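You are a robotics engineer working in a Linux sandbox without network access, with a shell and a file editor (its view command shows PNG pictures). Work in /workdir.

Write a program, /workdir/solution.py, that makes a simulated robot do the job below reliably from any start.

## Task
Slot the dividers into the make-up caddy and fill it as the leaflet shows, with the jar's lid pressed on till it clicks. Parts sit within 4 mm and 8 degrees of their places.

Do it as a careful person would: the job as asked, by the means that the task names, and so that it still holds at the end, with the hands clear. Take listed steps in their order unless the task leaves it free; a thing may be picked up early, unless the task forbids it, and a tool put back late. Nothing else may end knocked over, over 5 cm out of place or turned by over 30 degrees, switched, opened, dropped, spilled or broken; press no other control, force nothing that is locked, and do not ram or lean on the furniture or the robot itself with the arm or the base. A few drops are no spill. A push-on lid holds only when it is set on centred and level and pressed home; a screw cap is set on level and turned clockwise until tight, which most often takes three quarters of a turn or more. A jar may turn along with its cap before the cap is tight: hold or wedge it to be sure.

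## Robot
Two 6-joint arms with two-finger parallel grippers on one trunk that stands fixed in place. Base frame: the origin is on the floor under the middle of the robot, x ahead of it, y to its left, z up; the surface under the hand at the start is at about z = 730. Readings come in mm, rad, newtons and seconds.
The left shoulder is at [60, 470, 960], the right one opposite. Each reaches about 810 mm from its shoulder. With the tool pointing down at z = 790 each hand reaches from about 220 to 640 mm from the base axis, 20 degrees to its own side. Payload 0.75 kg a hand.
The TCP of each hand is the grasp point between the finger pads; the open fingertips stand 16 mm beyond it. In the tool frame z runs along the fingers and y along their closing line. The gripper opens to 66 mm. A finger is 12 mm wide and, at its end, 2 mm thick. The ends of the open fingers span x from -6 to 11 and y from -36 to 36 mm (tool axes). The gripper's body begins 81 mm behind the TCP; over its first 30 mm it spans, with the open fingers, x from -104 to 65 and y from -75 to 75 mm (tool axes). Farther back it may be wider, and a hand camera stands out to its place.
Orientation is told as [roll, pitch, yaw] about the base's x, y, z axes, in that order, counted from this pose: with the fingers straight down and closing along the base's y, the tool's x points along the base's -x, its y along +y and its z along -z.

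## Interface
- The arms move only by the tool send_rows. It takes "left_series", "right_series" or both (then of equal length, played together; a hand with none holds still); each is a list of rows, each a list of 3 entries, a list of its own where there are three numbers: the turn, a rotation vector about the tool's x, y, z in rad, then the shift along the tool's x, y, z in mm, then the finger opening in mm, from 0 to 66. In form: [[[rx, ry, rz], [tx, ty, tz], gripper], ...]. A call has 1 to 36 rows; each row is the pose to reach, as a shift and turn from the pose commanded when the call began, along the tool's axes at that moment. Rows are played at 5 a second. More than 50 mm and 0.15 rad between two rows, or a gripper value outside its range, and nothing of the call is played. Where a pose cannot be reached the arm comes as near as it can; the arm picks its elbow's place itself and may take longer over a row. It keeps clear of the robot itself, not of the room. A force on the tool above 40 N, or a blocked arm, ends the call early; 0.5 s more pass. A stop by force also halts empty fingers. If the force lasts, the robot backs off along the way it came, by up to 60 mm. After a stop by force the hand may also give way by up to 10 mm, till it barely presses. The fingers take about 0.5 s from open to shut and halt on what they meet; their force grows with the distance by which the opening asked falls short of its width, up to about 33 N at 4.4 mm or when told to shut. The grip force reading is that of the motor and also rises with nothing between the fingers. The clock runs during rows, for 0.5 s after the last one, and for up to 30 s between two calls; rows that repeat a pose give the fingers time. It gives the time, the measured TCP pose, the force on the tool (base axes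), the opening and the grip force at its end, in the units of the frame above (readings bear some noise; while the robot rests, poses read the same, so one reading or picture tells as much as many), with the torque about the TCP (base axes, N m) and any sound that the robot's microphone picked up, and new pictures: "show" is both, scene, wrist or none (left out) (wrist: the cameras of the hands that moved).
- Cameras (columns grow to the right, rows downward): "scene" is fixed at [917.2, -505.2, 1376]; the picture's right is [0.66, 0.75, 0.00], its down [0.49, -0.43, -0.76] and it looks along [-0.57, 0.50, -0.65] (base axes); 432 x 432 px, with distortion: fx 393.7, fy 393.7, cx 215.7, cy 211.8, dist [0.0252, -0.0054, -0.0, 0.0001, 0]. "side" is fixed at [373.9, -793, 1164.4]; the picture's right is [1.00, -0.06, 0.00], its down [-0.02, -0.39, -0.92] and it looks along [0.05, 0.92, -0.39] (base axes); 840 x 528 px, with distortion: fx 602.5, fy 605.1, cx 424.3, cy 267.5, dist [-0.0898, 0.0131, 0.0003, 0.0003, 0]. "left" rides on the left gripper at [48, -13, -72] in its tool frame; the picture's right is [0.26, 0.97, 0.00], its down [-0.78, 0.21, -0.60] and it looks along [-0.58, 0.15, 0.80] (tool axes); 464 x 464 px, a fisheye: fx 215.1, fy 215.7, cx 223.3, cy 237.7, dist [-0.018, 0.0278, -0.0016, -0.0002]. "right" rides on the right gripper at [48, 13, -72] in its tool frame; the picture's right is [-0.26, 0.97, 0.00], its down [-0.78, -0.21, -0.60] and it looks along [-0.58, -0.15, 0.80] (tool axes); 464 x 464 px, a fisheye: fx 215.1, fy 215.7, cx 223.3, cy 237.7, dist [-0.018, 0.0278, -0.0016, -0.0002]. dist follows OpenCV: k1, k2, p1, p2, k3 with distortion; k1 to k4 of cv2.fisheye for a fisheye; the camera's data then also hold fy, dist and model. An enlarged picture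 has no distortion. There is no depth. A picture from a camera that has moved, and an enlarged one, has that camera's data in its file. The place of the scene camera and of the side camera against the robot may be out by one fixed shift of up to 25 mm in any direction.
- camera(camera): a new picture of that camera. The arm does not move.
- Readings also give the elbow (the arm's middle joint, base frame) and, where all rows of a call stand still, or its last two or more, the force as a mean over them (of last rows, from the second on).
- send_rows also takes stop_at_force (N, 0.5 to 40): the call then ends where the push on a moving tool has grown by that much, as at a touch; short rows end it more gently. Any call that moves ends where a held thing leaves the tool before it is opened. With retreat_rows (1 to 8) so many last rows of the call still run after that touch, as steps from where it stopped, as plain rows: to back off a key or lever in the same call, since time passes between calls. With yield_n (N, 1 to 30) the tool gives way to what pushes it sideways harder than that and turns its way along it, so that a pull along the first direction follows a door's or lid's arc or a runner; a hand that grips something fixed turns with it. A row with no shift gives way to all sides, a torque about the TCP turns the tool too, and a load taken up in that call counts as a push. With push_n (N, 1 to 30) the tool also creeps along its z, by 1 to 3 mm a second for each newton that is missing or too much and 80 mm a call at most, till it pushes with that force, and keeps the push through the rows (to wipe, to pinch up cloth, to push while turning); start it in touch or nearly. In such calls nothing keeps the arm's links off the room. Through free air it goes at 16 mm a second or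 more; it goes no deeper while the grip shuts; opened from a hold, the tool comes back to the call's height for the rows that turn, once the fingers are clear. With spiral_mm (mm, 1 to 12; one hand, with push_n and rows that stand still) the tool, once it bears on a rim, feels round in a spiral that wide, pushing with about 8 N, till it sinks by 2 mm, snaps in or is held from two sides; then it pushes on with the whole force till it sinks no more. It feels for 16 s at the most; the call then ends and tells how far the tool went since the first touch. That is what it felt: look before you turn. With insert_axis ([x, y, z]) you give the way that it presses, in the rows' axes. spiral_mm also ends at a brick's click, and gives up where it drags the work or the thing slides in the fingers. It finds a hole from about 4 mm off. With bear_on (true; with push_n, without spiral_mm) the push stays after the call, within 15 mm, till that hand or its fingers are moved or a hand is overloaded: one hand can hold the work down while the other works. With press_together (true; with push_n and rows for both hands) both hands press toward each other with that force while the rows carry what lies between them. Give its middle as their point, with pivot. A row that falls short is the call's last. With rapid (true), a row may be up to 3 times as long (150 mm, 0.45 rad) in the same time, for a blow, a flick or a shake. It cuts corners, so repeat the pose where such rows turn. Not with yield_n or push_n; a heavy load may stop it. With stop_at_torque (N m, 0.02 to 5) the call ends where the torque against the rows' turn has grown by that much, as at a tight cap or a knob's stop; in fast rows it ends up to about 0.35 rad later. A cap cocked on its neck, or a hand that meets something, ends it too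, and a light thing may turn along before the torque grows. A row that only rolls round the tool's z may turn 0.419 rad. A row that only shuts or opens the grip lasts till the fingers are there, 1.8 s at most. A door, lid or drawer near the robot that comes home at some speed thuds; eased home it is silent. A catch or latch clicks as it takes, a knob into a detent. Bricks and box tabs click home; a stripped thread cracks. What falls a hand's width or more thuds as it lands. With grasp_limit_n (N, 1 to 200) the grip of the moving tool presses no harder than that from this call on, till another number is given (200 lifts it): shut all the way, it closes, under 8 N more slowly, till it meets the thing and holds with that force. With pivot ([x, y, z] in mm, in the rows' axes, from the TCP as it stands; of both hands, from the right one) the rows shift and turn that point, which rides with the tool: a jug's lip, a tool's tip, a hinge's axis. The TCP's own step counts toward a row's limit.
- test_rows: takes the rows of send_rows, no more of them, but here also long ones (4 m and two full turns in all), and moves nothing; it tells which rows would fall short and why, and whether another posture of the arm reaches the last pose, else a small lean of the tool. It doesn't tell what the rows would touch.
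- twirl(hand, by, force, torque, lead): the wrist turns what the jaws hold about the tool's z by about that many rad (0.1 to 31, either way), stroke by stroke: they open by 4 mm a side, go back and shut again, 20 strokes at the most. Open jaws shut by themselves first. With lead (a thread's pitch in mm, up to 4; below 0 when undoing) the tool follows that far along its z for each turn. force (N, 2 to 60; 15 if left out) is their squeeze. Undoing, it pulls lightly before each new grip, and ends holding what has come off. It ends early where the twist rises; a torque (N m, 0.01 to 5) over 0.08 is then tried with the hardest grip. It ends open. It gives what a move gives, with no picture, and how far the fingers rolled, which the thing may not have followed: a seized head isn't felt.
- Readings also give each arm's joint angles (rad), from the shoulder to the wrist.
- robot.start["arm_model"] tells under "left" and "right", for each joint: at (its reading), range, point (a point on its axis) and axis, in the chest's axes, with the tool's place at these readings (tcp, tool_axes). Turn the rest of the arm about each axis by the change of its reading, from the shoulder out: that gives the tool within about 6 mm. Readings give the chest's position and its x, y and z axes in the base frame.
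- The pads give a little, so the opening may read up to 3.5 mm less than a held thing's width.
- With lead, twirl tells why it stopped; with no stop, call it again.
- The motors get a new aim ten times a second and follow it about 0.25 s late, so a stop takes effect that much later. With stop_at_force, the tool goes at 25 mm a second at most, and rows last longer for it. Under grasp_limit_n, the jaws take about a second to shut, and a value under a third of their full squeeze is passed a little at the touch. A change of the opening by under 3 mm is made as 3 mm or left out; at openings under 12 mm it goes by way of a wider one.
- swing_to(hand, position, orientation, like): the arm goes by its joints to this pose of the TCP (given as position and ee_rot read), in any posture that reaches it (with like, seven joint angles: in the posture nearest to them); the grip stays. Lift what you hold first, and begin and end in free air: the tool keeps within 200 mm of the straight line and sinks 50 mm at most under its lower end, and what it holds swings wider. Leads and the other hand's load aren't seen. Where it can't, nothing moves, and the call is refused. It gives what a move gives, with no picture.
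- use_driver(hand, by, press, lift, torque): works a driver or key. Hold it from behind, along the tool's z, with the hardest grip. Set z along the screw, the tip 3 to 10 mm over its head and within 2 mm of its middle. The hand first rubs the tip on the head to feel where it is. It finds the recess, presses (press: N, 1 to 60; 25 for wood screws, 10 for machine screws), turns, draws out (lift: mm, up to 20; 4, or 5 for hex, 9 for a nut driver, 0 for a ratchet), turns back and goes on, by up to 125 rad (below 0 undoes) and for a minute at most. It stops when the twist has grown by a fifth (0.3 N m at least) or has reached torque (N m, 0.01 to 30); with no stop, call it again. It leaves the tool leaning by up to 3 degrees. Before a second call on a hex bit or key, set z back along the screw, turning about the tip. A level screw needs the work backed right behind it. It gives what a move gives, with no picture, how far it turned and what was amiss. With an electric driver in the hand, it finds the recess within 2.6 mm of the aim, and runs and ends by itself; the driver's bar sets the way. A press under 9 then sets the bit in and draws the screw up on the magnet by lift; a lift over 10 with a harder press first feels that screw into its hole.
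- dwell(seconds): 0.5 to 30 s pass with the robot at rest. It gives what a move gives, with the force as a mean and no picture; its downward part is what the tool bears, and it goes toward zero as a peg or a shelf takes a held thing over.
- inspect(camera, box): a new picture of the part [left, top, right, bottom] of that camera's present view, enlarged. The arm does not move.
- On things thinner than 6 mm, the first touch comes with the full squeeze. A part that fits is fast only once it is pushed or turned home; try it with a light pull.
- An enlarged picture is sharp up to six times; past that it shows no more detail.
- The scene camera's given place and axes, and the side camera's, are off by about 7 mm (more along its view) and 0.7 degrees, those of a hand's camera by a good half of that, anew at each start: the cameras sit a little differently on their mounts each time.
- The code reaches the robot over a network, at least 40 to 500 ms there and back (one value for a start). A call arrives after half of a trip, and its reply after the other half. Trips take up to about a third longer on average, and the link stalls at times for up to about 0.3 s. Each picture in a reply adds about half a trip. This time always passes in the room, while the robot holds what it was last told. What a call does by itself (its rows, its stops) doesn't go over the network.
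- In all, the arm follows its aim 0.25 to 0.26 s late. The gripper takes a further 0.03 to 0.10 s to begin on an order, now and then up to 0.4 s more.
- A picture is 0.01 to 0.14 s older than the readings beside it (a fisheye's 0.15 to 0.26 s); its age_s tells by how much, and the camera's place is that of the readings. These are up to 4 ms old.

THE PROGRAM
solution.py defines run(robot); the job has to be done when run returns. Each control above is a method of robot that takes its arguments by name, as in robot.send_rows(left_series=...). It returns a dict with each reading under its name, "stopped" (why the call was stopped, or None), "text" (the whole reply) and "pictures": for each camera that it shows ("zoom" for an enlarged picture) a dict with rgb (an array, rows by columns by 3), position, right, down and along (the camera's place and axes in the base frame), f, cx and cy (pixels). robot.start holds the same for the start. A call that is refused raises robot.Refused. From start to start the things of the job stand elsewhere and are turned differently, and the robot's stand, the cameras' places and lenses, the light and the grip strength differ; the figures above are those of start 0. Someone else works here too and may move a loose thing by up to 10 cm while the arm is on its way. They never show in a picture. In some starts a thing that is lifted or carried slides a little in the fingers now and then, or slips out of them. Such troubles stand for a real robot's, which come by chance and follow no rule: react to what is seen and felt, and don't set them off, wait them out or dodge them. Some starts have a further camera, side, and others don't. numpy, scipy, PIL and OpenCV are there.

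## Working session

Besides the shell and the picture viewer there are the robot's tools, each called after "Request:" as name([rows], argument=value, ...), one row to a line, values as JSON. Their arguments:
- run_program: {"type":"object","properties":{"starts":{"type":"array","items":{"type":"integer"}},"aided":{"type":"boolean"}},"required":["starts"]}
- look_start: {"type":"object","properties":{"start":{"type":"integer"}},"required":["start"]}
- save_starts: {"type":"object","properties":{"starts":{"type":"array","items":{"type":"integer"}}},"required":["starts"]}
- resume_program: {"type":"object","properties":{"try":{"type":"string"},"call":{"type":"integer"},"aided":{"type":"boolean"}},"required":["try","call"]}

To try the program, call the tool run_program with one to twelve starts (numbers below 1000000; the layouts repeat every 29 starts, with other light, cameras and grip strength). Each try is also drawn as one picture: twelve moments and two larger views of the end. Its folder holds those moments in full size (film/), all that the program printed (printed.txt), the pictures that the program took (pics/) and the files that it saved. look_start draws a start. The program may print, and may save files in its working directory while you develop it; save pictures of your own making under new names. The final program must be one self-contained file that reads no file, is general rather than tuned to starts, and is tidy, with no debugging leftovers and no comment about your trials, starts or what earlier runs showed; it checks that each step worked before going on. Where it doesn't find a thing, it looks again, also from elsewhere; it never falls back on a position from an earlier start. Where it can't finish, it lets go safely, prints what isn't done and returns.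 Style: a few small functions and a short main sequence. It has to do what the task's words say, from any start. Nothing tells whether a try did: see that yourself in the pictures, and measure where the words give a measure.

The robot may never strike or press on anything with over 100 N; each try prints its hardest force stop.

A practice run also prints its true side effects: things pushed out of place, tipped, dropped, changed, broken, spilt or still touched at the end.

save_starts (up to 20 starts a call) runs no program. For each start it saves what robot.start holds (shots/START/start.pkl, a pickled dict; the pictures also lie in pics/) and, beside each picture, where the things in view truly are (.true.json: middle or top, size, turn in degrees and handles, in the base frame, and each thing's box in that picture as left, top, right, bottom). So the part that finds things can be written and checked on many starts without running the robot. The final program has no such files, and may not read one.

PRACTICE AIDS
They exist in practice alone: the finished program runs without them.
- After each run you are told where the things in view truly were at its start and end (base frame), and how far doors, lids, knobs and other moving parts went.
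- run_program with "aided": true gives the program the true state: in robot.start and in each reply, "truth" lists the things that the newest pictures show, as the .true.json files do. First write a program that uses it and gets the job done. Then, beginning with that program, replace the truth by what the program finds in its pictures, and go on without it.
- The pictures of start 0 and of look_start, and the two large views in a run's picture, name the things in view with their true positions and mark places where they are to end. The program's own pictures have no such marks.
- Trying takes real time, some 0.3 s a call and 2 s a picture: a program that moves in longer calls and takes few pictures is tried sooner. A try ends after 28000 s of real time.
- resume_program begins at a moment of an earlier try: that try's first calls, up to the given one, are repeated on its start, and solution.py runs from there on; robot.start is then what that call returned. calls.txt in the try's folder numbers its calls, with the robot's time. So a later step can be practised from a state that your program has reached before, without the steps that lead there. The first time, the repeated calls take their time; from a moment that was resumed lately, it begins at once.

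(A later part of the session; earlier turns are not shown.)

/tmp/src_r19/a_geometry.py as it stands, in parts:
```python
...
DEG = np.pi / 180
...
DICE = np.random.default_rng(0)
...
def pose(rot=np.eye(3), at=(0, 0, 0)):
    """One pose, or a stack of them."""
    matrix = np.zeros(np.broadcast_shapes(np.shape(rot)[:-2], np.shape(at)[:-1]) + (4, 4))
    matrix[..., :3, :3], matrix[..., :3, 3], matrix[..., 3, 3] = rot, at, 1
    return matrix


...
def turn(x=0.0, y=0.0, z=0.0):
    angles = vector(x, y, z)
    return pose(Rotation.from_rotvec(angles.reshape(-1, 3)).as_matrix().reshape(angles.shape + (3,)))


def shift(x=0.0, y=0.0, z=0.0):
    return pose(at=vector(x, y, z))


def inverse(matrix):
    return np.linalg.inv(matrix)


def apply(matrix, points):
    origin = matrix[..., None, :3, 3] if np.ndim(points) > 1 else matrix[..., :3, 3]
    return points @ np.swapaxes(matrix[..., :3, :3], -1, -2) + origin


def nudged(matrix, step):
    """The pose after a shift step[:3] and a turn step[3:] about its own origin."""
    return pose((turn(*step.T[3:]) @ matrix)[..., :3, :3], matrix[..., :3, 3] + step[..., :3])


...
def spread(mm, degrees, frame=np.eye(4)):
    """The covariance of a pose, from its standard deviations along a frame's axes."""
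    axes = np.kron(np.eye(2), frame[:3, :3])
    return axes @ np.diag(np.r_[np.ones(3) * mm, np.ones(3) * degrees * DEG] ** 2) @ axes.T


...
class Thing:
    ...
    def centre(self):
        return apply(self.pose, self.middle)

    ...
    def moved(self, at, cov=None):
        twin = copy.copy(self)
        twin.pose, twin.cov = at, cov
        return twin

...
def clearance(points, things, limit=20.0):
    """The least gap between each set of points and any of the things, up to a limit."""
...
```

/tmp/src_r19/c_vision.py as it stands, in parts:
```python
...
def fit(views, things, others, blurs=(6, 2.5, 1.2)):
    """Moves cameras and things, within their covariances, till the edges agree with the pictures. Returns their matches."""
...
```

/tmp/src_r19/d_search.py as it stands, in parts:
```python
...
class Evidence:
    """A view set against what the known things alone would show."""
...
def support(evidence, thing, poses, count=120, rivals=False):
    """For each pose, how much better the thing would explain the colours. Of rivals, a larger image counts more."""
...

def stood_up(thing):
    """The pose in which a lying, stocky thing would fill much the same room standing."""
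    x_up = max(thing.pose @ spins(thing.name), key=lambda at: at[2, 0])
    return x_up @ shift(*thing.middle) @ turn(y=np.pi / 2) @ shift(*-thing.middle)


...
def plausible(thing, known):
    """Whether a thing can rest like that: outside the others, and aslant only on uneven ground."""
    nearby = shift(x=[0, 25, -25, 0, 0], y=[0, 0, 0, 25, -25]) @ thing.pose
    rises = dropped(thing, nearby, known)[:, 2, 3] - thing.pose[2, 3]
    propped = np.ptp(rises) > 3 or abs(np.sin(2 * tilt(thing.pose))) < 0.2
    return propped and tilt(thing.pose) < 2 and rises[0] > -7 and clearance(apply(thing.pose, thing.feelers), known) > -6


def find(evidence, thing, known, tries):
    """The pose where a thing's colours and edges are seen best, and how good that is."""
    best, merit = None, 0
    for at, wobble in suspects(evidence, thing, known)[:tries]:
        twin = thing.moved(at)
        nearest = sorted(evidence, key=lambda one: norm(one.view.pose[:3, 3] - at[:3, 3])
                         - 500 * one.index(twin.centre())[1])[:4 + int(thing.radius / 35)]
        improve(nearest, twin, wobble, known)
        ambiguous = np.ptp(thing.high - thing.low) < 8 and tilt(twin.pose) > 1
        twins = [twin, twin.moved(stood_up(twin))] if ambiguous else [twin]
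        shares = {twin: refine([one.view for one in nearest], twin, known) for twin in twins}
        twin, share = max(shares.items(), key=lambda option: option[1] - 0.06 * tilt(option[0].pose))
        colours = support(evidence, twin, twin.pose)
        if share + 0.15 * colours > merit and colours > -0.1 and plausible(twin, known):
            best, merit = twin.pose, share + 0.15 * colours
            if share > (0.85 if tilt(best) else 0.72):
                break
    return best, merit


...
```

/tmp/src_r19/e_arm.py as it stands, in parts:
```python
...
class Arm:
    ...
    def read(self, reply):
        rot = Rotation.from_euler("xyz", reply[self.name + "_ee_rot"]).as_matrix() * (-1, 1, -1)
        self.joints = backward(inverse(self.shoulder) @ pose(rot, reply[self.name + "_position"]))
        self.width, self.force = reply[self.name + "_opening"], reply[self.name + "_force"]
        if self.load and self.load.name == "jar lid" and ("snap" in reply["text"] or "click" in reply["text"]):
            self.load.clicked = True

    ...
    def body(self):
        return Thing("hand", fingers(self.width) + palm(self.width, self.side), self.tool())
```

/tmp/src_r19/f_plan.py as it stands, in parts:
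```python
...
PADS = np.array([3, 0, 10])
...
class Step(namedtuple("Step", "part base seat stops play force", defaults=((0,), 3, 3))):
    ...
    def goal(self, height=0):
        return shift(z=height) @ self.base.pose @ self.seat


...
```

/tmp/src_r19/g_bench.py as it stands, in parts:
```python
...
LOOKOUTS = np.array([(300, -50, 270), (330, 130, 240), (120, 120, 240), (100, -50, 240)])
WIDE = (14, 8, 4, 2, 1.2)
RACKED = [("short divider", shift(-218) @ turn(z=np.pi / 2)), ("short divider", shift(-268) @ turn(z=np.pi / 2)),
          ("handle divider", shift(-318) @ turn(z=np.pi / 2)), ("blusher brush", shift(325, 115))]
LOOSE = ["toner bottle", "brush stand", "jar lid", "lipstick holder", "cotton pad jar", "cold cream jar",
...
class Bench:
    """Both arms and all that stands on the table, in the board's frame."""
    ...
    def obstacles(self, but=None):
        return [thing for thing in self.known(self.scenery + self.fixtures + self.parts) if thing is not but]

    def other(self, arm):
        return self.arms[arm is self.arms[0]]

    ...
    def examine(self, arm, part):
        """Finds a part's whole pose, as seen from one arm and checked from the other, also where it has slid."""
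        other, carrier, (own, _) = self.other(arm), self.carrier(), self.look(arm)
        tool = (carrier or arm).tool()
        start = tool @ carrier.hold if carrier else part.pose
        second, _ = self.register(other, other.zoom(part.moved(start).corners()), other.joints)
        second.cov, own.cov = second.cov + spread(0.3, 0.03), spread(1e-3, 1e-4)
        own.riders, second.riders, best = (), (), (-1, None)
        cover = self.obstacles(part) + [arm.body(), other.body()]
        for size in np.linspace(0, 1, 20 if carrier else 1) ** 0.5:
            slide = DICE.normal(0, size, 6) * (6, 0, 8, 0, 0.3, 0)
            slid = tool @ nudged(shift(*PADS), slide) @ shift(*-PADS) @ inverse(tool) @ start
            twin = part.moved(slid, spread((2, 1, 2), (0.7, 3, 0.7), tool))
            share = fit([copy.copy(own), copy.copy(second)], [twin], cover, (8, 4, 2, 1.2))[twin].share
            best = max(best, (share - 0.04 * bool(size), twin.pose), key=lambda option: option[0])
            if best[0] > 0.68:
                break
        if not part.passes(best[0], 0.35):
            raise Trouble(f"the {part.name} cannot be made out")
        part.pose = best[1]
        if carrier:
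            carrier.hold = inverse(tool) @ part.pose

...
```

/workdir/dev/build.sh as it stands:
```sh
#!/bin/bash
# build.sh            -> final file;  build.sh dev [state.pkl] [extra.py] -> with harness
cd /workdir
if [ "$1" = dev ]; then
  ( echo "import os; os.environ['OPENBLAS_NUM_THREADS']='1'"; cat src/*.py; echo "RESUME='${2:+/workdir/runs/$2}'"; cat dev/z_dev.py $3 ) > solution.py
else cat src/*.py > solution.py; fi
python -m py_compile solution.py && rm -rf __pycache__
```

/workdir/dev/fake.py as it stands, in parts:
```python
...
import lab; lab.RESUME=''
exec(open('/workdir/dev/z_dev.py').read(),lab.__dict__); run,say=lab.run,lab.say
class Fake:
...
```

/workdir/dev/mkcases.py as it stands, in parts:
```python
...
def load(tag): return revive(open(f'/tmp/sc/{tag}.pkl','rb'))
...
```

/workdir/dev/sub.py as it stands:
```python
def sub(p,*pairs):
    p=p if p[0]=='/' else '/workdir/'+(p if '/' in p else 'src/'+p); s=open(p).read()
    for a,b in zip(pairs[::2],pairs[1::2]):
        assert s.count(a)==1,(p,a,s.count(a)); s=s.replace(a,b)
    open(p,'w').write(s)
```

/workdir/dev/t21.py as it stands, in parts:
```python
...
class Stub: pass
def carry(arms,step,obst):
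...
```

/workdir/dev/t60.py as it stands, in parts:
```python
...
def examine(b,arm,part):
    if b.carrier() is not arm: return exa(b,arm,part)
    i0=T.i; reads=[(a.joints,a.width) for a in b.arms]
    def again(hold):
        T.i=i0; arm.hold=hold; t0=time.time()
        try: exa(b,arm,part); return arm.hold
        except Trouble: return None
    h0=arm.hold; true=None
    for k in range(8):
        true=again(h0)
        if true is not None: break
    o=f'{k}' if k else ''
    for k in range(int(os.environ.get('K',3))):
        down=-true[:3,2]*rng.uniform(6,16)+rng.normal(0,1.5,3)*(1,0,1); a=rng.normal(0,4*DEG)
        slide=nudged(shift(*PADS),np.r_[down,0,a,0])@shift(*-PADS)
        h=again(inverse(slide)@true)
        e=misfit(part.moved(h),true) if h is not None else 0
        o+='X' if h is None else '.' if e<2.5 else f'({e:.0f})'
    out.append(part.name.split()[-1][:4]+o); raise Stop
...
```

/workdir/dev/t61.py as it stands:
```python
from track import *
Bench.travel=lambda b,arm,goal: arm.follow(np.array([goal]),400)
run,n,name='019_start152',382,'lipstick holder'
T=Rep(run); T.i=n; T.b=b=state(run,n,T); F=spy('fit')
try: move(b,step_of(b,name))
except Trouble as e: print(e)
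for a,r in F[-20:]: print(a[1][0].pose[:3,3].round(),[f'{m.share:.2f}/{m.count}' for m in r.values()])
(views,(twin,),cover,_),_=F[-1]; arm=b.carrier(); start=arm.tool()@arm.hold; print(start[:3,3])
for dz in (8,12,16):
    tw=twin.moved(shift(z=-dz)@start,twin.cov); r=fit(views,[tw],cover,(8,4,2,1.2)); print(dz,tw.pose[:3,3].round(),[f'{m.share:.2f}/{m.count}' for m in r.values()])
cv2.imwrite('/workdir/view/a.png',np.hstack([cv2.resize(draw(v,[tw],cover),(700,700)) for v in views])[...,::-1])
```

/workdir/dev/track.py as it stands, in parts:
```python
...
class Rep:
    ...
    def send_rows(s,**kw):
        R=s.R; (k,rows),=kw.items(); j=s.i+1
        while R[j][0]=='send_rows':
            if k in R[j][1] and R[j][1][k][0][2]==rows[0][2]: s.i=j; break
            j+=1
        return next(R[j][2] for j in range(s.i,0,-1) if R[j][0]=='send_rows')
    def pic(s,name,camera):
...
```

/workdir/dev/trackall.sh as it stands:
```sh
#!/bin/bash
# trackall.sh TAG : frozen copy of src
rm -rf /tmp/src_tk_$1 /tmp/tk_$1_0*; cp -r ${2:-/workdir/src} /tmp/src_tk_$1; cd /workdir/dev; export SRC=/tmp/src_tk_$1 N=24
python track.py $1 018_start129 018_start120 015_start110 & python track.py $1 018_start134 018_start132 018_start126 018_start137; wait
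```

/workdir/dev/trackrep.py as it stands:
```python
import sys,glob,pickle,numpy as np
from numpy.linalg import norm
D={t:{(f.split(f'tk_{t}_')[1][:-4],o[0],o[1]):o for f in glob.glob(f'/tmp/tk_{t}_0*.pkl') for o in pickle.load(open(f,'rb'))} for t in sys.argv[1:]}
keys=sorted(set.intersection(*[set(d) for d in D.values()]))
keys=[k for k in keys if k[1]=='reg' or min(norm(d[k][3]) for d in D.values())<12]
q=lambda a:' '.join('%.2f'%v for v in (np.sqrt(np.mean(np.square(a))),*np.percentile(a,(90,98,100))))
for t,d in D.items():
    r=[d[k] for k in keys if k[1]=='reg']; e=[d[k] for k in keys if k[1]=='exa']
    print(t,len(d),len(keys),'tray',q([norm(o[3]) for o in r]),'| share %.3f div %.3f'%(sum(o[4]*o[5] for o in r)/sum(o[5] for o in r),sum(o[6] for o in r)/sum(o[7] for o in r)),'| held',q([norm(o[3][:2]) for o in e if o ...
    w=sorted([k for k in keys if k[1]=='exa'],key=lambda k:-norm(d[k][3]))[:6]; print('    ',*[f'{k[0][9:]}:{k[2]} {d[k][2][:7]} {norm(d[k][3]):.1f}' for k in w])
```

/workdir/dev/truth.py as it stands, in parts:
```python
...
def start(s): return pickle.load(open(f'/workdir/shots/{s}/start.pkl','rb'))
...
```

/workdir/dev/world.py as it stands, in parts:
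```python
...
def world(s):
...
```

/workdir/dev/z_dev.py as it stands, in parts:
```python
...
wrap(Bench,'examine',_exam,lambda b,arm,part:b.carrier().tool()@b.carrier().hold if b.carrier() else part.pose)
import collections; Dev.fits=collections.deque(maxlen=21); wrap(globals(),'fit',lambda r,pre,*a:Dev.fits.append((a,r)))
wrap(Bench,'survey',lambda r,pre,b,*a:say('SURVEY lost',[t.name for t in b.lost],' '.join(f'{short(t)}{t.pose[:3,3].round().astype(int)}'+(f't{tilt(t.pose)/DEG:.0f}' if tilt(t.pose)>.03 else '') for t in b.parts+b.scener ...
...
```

View /workdir/view/a.png

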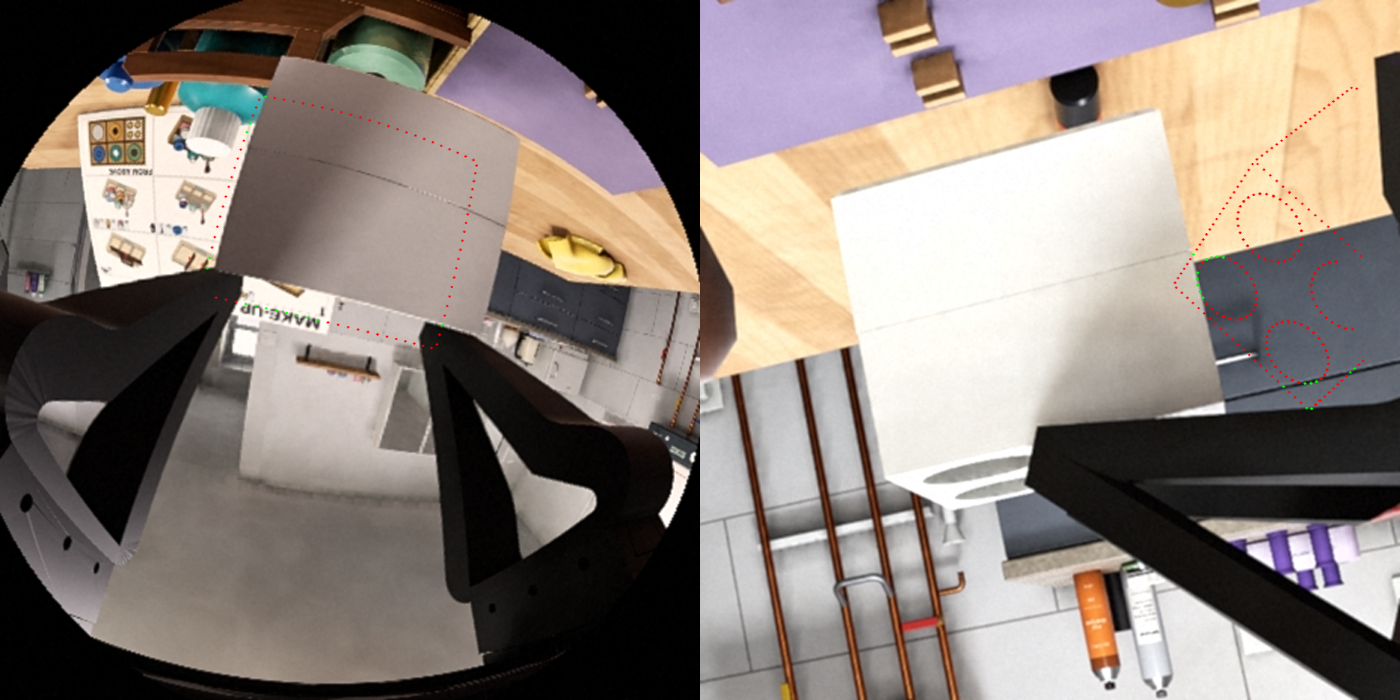

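```bash
cd /workdir/dev; python - <<'E'
from sub import sub
sub('dev/track.py','''==rows[0][2]: s.i=j; break
''','''==rows[0][2]:
                [a.read(R[q][2]) for q in range(s.i+1,j) for a in s.b.arms if a.name+'_series' in R[q][1]]; s.i=j; break
''')
E
rm -f ../view/a.png; python t61.py
```

```text
the lipstick holder cannot be made out
[-79.  15. 150.] ['0.34/368', '0.30/83', '0.35/285']
[-79.  18. 150.] ['0.26/390', '0.32/102', '0.23/288']
[-80.  13. 145.] ['0.30/373', '0.31/87', '0.30/286']
[-79.  14. 150.] ['0.28/380', '0.27/85', '0.29/295']
[-80.  18. 147.] ['0.20/386', '0.31/100', '0.16/286']
[-80.  14. 153.] ['0.35/415', '0.19/79', '0.39/336']
[-77.  24. 138.] ['0.37/428', '0.33/107', '0.38/321']
[-78.  24. 148.] ['0.19/387', '0.24/96', '0.18/291']
[-80.  15. 149.] ['0.33/372', '0.29/88', '0.34/284']
[-78.  37. 156.] ['0.24/714', '0.25/412', '0.22/302']
[-79.  17. 149.] ['0.28/388', '0.34/102', '0.26/286']
[-79.  26. 156.] ['0.24/721', '0.25/432', '0.22/289']
[-76.  26. 161.] ['0.25/441', '0.28/94', '0.24/347']
[-79.   2. 153.] ['0.18/369', '0.09/94', '0.21/275']
[-80.  -4. 149.] ['0.16/438', '0.10/174', '0.20/264']
[-80.  14. 146.] ['0.25/375', '0.37/88', '0.21/287']
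[-78.  20. 155.] ['0.27/695', '0.24/457', '0.32/238']
[-79.   9. 148.] ['0.17/382', '0.13/88', '0.18/294']
[-80.  -8. 147.] ['0.19/310', '0.14/102', '0.21/208']
[-79.  -9. 151.] ['0.16/456', '0.19/185', '0.13/271']
[-79.5  14.1 148.1]
8 [-80.  15. 136.] ['0.94/322', '0.93/74', '0.94/248']
12 [-80.  15. 136.] ['0.95/319', '0.94/71', '0.95/248']
16 [-80.  15. 136.] ['0.95/319', '0.94/70', '0.94/249']
```

View /workdir/view/a.png

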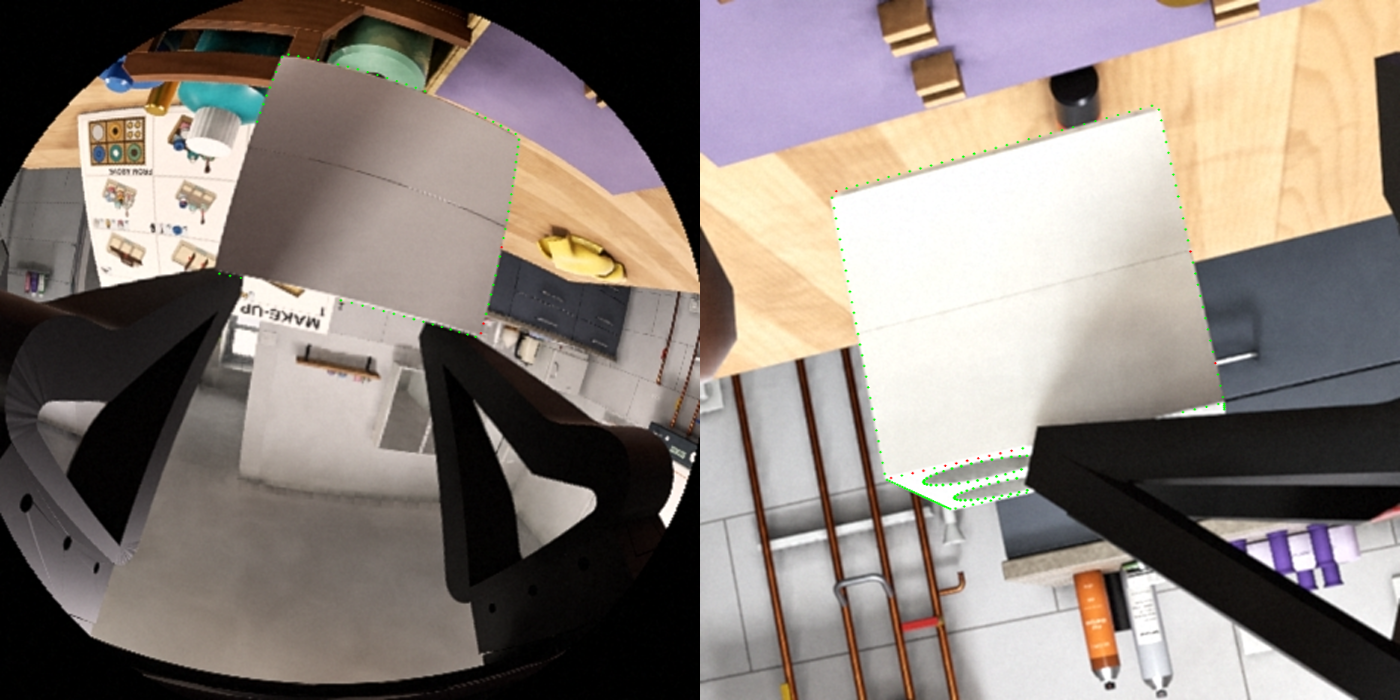

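```bash
cd /workdir/dev; python - <<'E'
from sub import sub
sub('g_bench.py','''        cover = self.obstacles(part) + [arm.body(), other.body()]
        for size in np.linspace(0, 1, 20 if carrier else 1) ** 0.5:
            slide = DICE.normal(0, size, 6) * (6, 0, 8, 0, 0.3, 0)
            slid = tool @ nudged(shift(*PADS), slide) @ shift(*-PADS) @ inverse(tool) @ start
            twin = part.moved(slid, spread((2, 1, 2), (0.7, 3, 0.7), tool))
            share = fit([copy.copy(own), copy.copy(second)], [twin], cover, (8, 4, 2, 1.2))[twin].share
            best = max(best, (share - 0.04 * bool(size), twin.pose), key=lambda option: option[0])
            if best[0] > 0.68:
                break
''','''        cover, pads = self.obstacles(part) + [arm.body(), other.body()], tool @ shift(*PADS)
        for attempt, (angle, drop) in enumerate(SLIDES if carrier else SLIDES[:1]):
            slide = shift(*DICE.normal(0, attempt / 6, 3) * (1, 0, 1)) @ turn(y=angle * DEG)
            twin = part.moved(shift(z=-drop) @ pads @ slide @ inverse(pads) @ start, spread((2, 1, 2), (0.7, 3, 0.7), tool))
            share = fit([copy.copy(own), copy.copy(second)], [twin], cover, (8, 4, 2, 1.2))[twin].share
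            best = max(best, (share - 0.04 * bool(attempt), twin.pose), key=lambda option: option[0])
            if best[0] > max(0.84 - 0.02 * attempt, 0.66):
                break
''','''WIDE = (14, 8, 4, 2, 1.2)
''','''WIDE = (14, 8, 4, 2, 1.2)
SLIDES = list(itertools.product((0, 10, -10, 22, -22, 36, -36), (0, 6, 12, -6, 18)))
''')
sub('dev/z_dev.py','maxlen=21','maxlen=40')
sub('dev/t60.py',"    for k in range(int(os.environ.get('K',3))):","    for k in range(int(os.environ.get('K',3))*(true is not None)):")
E
time (python t60.py 019_start152 019_start160 019_start164 & python t60.py 019_start147 019_start150 018_start129; wait)
```

```text
019_start152 divi... divi... divi... bott... jar... stan... lid... brus... hold...
019_start147 divi... divi... divi... bott... jar... stan... lid... brus... hold... jar... bott... lips... lips...
019_start160 divi... divi... divi... bott... jar... stan... lid... brus... hold... jar... bott... lips... lips...
019_start150 divi... divi... divi... bott... jar... stan(3).(3) lid... brus... hold... jar... bott... lips...
019_start164 divi... divi... divi... bott... jar... stan... lid... brus... hold... jar... bott... lips... lips...
018_start129 divi..(4) divi... divi... divi... divi.(3). divi... divi... bott... jar... stan... lid... jar... brus...
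real	3m30.933s
user	5m29.192s
sys	0m4.606s
```

```bash
cd /workdir/dev; ./trackall.sh s 2>&1 | tail -3; python trackrep.py s
```

```text
s 2833 2830 tray 1.18 1.98 2.38 4.37 | share 0.879 div 0.705 | held 0.98 1.53 2.20 3.04 | left 0.82 1.21 1.44 1.61 | z 0.70 1.09 1.77 3.58
     129:691 short d 4.2 129:678 short d 4.1 129:347 short d 3.7 129:683 short d 3.5 129:373 short d 3.5 129:357 short d 3.4
```

```bash
cd /workdir/dev; python mkcases.py 019_start152; SEEDS=2 python sb.py '152_[1-9]'; rm -f ../view/a.png; python t53.py 019_152_480:holder | cut -c1-200; cat t21.py
```

```text
019_start152 252 ['cotton pad jar', 'gold lipstick'] [('gold lipstick', array([-405.,    9.,    0.]), 90)]
019_start152 480 ['lipstick holder', 'gold lipstick'] [('lipstick holder', array([-205.,   98.,   29.]), 90), ('gold lipstick', array([-405.,    9.,    0.]), 90)]
019_start152 538 ['lipstick holder', 'gold lipstick'] [('lipstick holder', array([-205.,   98.,   29.]), 90), ('gold lipstick', array([-405.,    9.,    0.]), 90)]
019_start152_252  [1.05 4s] | [1.08 3s] |
019_start152_480  [1.03 5s] | lipstick  MISSED 0.69 [1.06 11s] |
019_start152_538  WRONG lipstick  [-209.   76.   27.] d8 t78/90 0.93 [0.93 5s] | WRONG lipstick  [-208.   75.   29.] d10 t79/90 0.94 [0.94 5s] |
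019_152_480:holder [-213.4 -128.2   26. ] [ 0.  0. 57.]
from world import *
class Stub: pass
def carry(arms,step,obst):
    p=step.part; o=''; R=Route(arms,step,obst); giver=None
    for leg in range(5):
        c,arm,grip,G,outd=R.grasp(giver); arm.hold=inverse(G); arm.grip=grip
        if c==np.inf: return o+'FAIL',99
        if leg==0: c0=c
        lean=np.degrees(np.arctan2(-G[2,0],-G[2,2]))
        c2,kind,at=R.next_stop(arm,arms[arm is arms[0]],3*leg); p.pose=at
        o+=f'{arm.name[0]}{GRIPS[p.name].index(grip)}:{lean:.0f}'+(f'({c:.0f})' if c>4 else '')
        if c2==np.inf: return o+'STUCK',99
        if kind=='goal': return o+(f'<{c2:.0f}>' if c2>4 else ''),c0
        giver=arm if kind=='air' else None; o+='~' if giver else '_'
        arm.joints=arm.solve(p.pose@G); arm.width=grip.width
    return o+'LOOP',99
ORDER=os.environ.get('ORDER')
for s in map(int,sys.argv[1:]):
    Bi,fixed,parts=world(s); r=Stub(); r.start=truth.start(s); b=Bench(r); t0=time.time()
    for a in b.arms: a.base=Bi
    b.trunk.pose=Bi; b.scenery[1].pose=fixed[4].pose; b.lost=[]
    for p in b.parts:
        q=next((q for q in parts if q.name==p.name),None)
        if q: p.pose=q.pose; parts.remove(q)
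        else: b.lost.append(p)
    steps=b.steps=[x for x in b.steps if x.part not in b.lost]
    if ORDER: steps=[steps[int(c,16)] for c in ORDER if int(c,16)<len(steps)]
    out=[]; total=0; queue=plan(b); t1=time.time()-t0
    for st in queue:
        o,c=carry(b.arms,st,b.obstacles(st.part)); st.part.pose=st.goal(); total+=c
        if c>6 or st.base is b.board or '<' in o: out.append(st.part.name.replace('lipstick h','h').replace('brush s','s')[:3]+('^' if st.base is b.board else ' ')+o)
    print(s,f'{t1:.0f}s sum {total:.0f}',' | '.join(out),flush=True)
```

View /workdir/runs/019_start164/film.png

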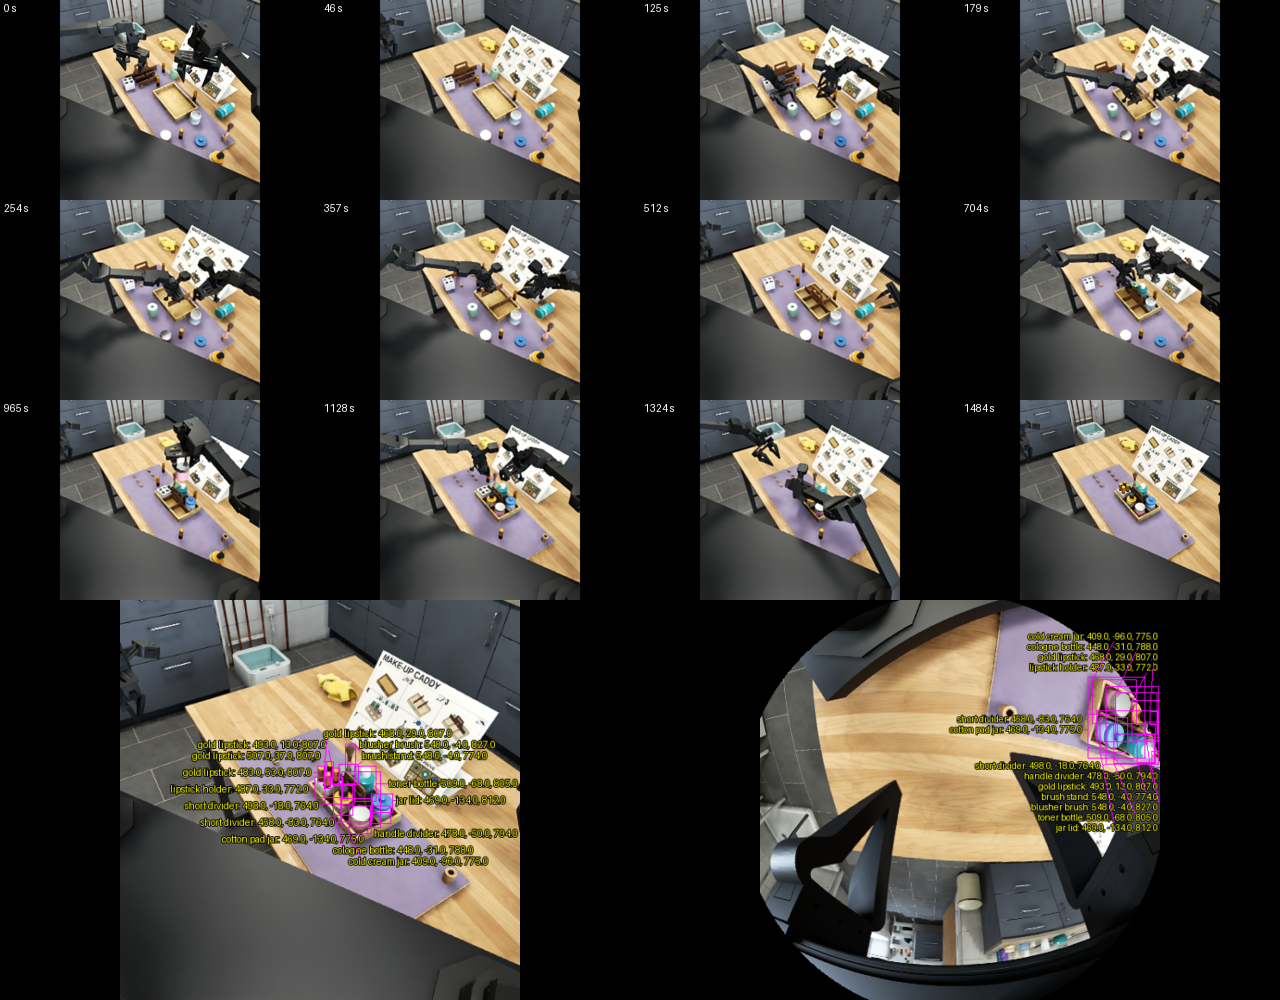

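```bash
cd /workdir/dev; (HIDE=tray python sb.py '019_start152_' '018_start12[03]_' '015_start97_' > /tmp/o1.txt 2>&1 &); cat > t62.py <<'E'
"""planner feasibility for toppled parts near their start places"""
import sys; args=sys.argv[1:]; sys.argv[1:]=[]
from t21 import *
rng=np.random.default_rng(0)
for s in map(int,args):
    Bi,fixed,parts=world(s); r=Stub(); r.start=truth.start(s); b=Bench(r)
    for a in b.arms: a.base=Bi
    b.trunk.pose=Bi; b.scenery[1].pose=fixed[4].pose; b.lost=[]
    for p in b.parts:
        q=next((q for q in parts if q.name==p.name),None)
        if q: p.pose=q.pose; parts.remove(q)
        else: b.lost.append(p)
    out=[]
    for st in b.steps[:11]:
        p=st.part
        if 'divider' not in p.name and 'lid' not in p.name and p not in b.lost:
            obst=b.obstacles(p); c=p.centre()
            for _ in range(200):
                at=shift(*c[:2]+rng.normal(0,35,2),p.high[0])@turn(z=rng.uniform(0,7))@turn(x=np.pi/2)@shift(*-p.middle)
                if clearance(apply(at,p.feelers),obst)>-.5 and (np.abs(apply(at,p.middle)[:2])<(350,150)).all(): break
            p.pose=at; o,c=carry(b.arms,st,obst); out.append(p.name.split()[-2][:4]+' '+o)
        p.pose=st.goal()
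    print(s,' | '.join(out),flush=True)
E
python t62.py 0 1 2 5 7 8 11 17; sleep 45; cat /tmp/o1.txt
```

```text
0 tone r2:-66(6)~l0:42(6) | pad r0:78(8)<4> | brus l2:48 | blus r4:78(6)~l0:36(6) | lips l0:78(5) | crea r0:60(4) | colo r0:54
1 tone r0:72(6) | pad r1:-108(12)~l0:6(12)_r0:30 | brus l2:54 | blus r1:55(6) | lips l0:36(8)<7> | crea r0:42 | colo r2:-84(5)~l0:18(5)
2 tone r0:54(5) | pad r0:66(6) | brus l2:72(5) | blus r3:84(10)~l1:54(8) | lips l1:-114(12)~r0:24(12)_l0:6 | crea r0:54(5) | colo r0:60
5 tone r0:66(5) | pad l1:120(7)~r0:18(7) | brus l2:72(9)<5> | blus r1:56 | lips l0:72(6)<4> | crea r1:-120(8)~l0:42(8) | colo r0:66
7 tone r0:66(5) | pad r0:72(8)<5> | brus l0:48(5) | blus r1:66(5) | lips l0:66(7)<6> | crea r0:72(5) | colo r0:42
8 tone r0:54(4) | pad r0:78(6) | brus l2:42 | blus r4:108(6)~l0:18(6) | lips l0:78(6) | crea r0:54 | colo r0:42
11 tone r0:54 | pad r1:-114(11)~l0:18(11)_r0:0 | brus l1:102(7)~r2:18(7) | blus r4:-114(6)~l0:36(6) | lips l1:-108(9)~r0:6(9)<4> | crea r0:60 | colo r0:60
17 tone r0:66 | pad r0:78(7) | brus l2:60(4) | blus r1:54 | lips l1:-90(9)~r0:12(9)<4> | crea r0:66 | colo r0:42
019_start152_0  WRONG tray [ 0. 45.  0.] d1695 t0/0 1.19 [0.91 29s] |
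019_start152_252  gold lips MISSED 0.43 WRONG tray [ 2. 38. 77.] d73 t65/0 0.71 [0.71 25s] |
019_start152_480  gold lips MISSED 0.54 tray MISSED 0.59 [1.02 31s] |
019_start152_538  gold lips MISSED 0.40 tray MISSED 0.64 [0.99 34s] |
```

```bash
cd /workdir/dev; cat /tmp/o1.txt | tail -n +5; grep -H "not where it was" ../runs/01[3-9]_start*/log.txt | awk -F'[/:]' '{split($0,a,"TROUBLE"); k=$3 a[2]; if(!(k in s)){s[k]=1; print $3, substr($5,1,16), a[2]}}'
```

```text
013_start1 [338 733s c97] T  the brush stand is not where it was
013_start11 [298 562s c91] T  the jar lid is not where it was
013_start3 [401 753s c115]   the cold cream jar is not where it was
013_start7 [407 783s c97] T  the cold cream jar is not where it was
015_start100 [25 86s c65] TRO  the gold lipstick is not where it was
015_start106 [253 508s c120]   the brush stand is not where it was
015_start110 [317 615s c124]   the lipstick holder is not where it was
018_start119 [422 866s c112]   the cologne bottle is not where it was
018_start126 [409 759s c121]   the cold cream jar is not where it was
018_start143 [551 1017s c174]  the gold lipstick is not where it was
019_start152 [229 472s c71] T  the cotton pad jar is not where it was
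019_start168 [155 325s c71] T  the cotton pad jar is not where it was
```

```bash
cd /workdir/dev; cat /tmp/o1.txt | tail -n +5 | cut -c1-150; cat > t63.py <<'E'
from mkcases import *
for tag in ('019_start152_480','019_start152_538'):
  for seed in range(3):
    b,views,tr=load(tag); lab.DICE=np.random.default_rng(seed); t=b.lost[0]; known=b.obstacles()+b.lost[1:]; ev=[Evidence(v,known) for v in views]
    f=lab.refine
    def g(v,tw,k):
        c,a=tw.centre(),tw.pose[:3,2]*57; r=f(v,tw,k)
        if r>.5: print('  ',c.round(),a.round(),'->',tw.centre().round(),(tw.pose[:3,2]*57).round(),(tw.pose[2,:2]*57).round(),'%.2f'%r,'col %.2f'%support(ev,tw,tw.pose),plausible(tw,k))
        return r
    lab.refine=g; at,m=find(ev,t,known,6); lab.refine=f; print(tag,'%.2f'%m)
E
python t63.py
```

```text
018_start120_0  WRONG tray [-0. 45.  0.] d1695 t0/0 1.14 [0.81 43s] |
   [-201.  102.   30.] [ 9. 56. -0.] -> [-202.   99.   34.] [21. 52. 11.] [ 3. 56.] 0.71 col 1.00 True
   [-200.  111.   37.] [13. 27. 49.] -> [-199.  106.   38.] [20. 48. 24.] [-52.   1.] 0.59 col 1.03 False
019_start152_480 0.86
   [-201.  102.   38.] [  8.  50. -25.] -> [-201.   96.   36.] [ 18.  51. -19.] [ 1. 54.] 0.52 col 0.91 False
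   [-201.  102.   38.] [ 6. 25. 51.] -> [-197.  114.   30.] [17. 42. 34.] [46. -2.] 0.66 col 0.98 False
   [-205.   93.   37.] [-53.  22.   1.] -> [-205.   98.   30.] [-53.  21.   1.] [-1. 57.] 0.88 col 0.97 True
019_start152_480 1.02
   [-202.   94.   33.] [ 52. -23.  -5.] -> [-204.   97.   30.] [ 53. -22.   2.] [ 0. 57.] 0.56 col 0.99 True
   [-204.   95.   33.] [ 53. -21.   0.] -> [-204.   97.   30.] [ 52. -22.   2.] [ 0. 57.] 0.57 col 0.98 True
019_start152_480 0.72
   [-203.  106.   29.] [ 8. 56.  1.] -> [-202.  102.   32.] [20. 52. 12.] [ 3. 56.] 0.63 col 1.08 True
   [-206.   99.   32.] [-49.  28.  -5.] -> [-205.   98.   30.] [-53.  21.   1.] [-0. 57.] 0.83 col 1.09 True
   [-199.  109.   39.] [13. 34. 44.] -> [-200.  106.   38.] [20. 48. 23.] [-52.   1.] 0.60 col 1.14 False
019_start152_538 0.99
   [-204.  101.   39.] [ 10.  43. -36.] -> [-201.  103.   36.] [ 13.  39. -39.] [ 2. 42.] 0.53 col 1.17 False
   [-204.  101.   39.] [ 9. 35. 44.] -> [-200.  106.   38.] [20. 48. 23.] [52. -1.] 0.63 col 1.01 False
   [-207.  104.   30.] [22. 53.  0.] -> [-198.  101.   31.] [25. 50. 13.] [-9. 55.] 0.81 col 0.96 False
019_start152_538 0.34
   [-204.   92.   32.] [15. 55.  6.] -> [-197.   97.   35.] [24. 50. 11.] [-9. 55.] 0.82 col 0.99 True
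019_start152_538 0.97
```

```bash
cd /workdir/dev; pkill -f sb.py; python - <<'E'
from sub import sub
sub('d_search.py','''def stood_up(thing):
    """The pose in which a lying, stocky thing would fill much the same room standing."""
''','''def lookalikes(thing):
    """The other poses, one upright and three lying, in which a lying, stocky thing would fill much the same room."""
''','turn(y=np.pi / 2) @ shift(*-thing.middle)','turn(*np.array([[0, 1, 2, 3], [1, 0, 0, 0]]) * np.pi / 2) @ shift(*-thing.middle)',
'''        twins = [twin, twin.moved(stood_up(twin))] if ambiguous else [twin]
''','''        twins = [twin, *map(twin.moved, lookalikes(twin))] if ambiguous else [twin]
''')
E
SEEDS=4 python sb.py '152_[45]'; ./two.sh sb.py '_0$' > /tmp/o2.txt 2>&1; grep -c . /tmp/o2.txt; grep -E "MISS|WRONG" /tmp/o2.txt
```

```text
019_start152_480  [1.03 6s] | [1.05 6s] | WRONG lipstick  [-184.   80.   34.] d9 t90/90 0.76 [0.76 16s] | [1.02 5s] |
019_start152_538  [1.02 7s] | WRONG gold lips [-370.    8.   -0.] d4 t83/90 1.02 [1.01 4s] | WRONG lipstick  [-212.   76.   29.] d6 t80/90 0.93 [0.93 14s] | [0.99 5s] |
36
018_137_0  toner bot MISSED 0.69 [0.91 29s] |
```

```bash
cd /workdir; rm -rf /tmp/src_r20; cp -r src /tmp/src_r20; cd dev; python fake.py 4 2>&1 | tail -3; cd ..; dev/build.sh dev
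```

```text
The caddy is complete.
calls 515 t 770 cpu 242
```

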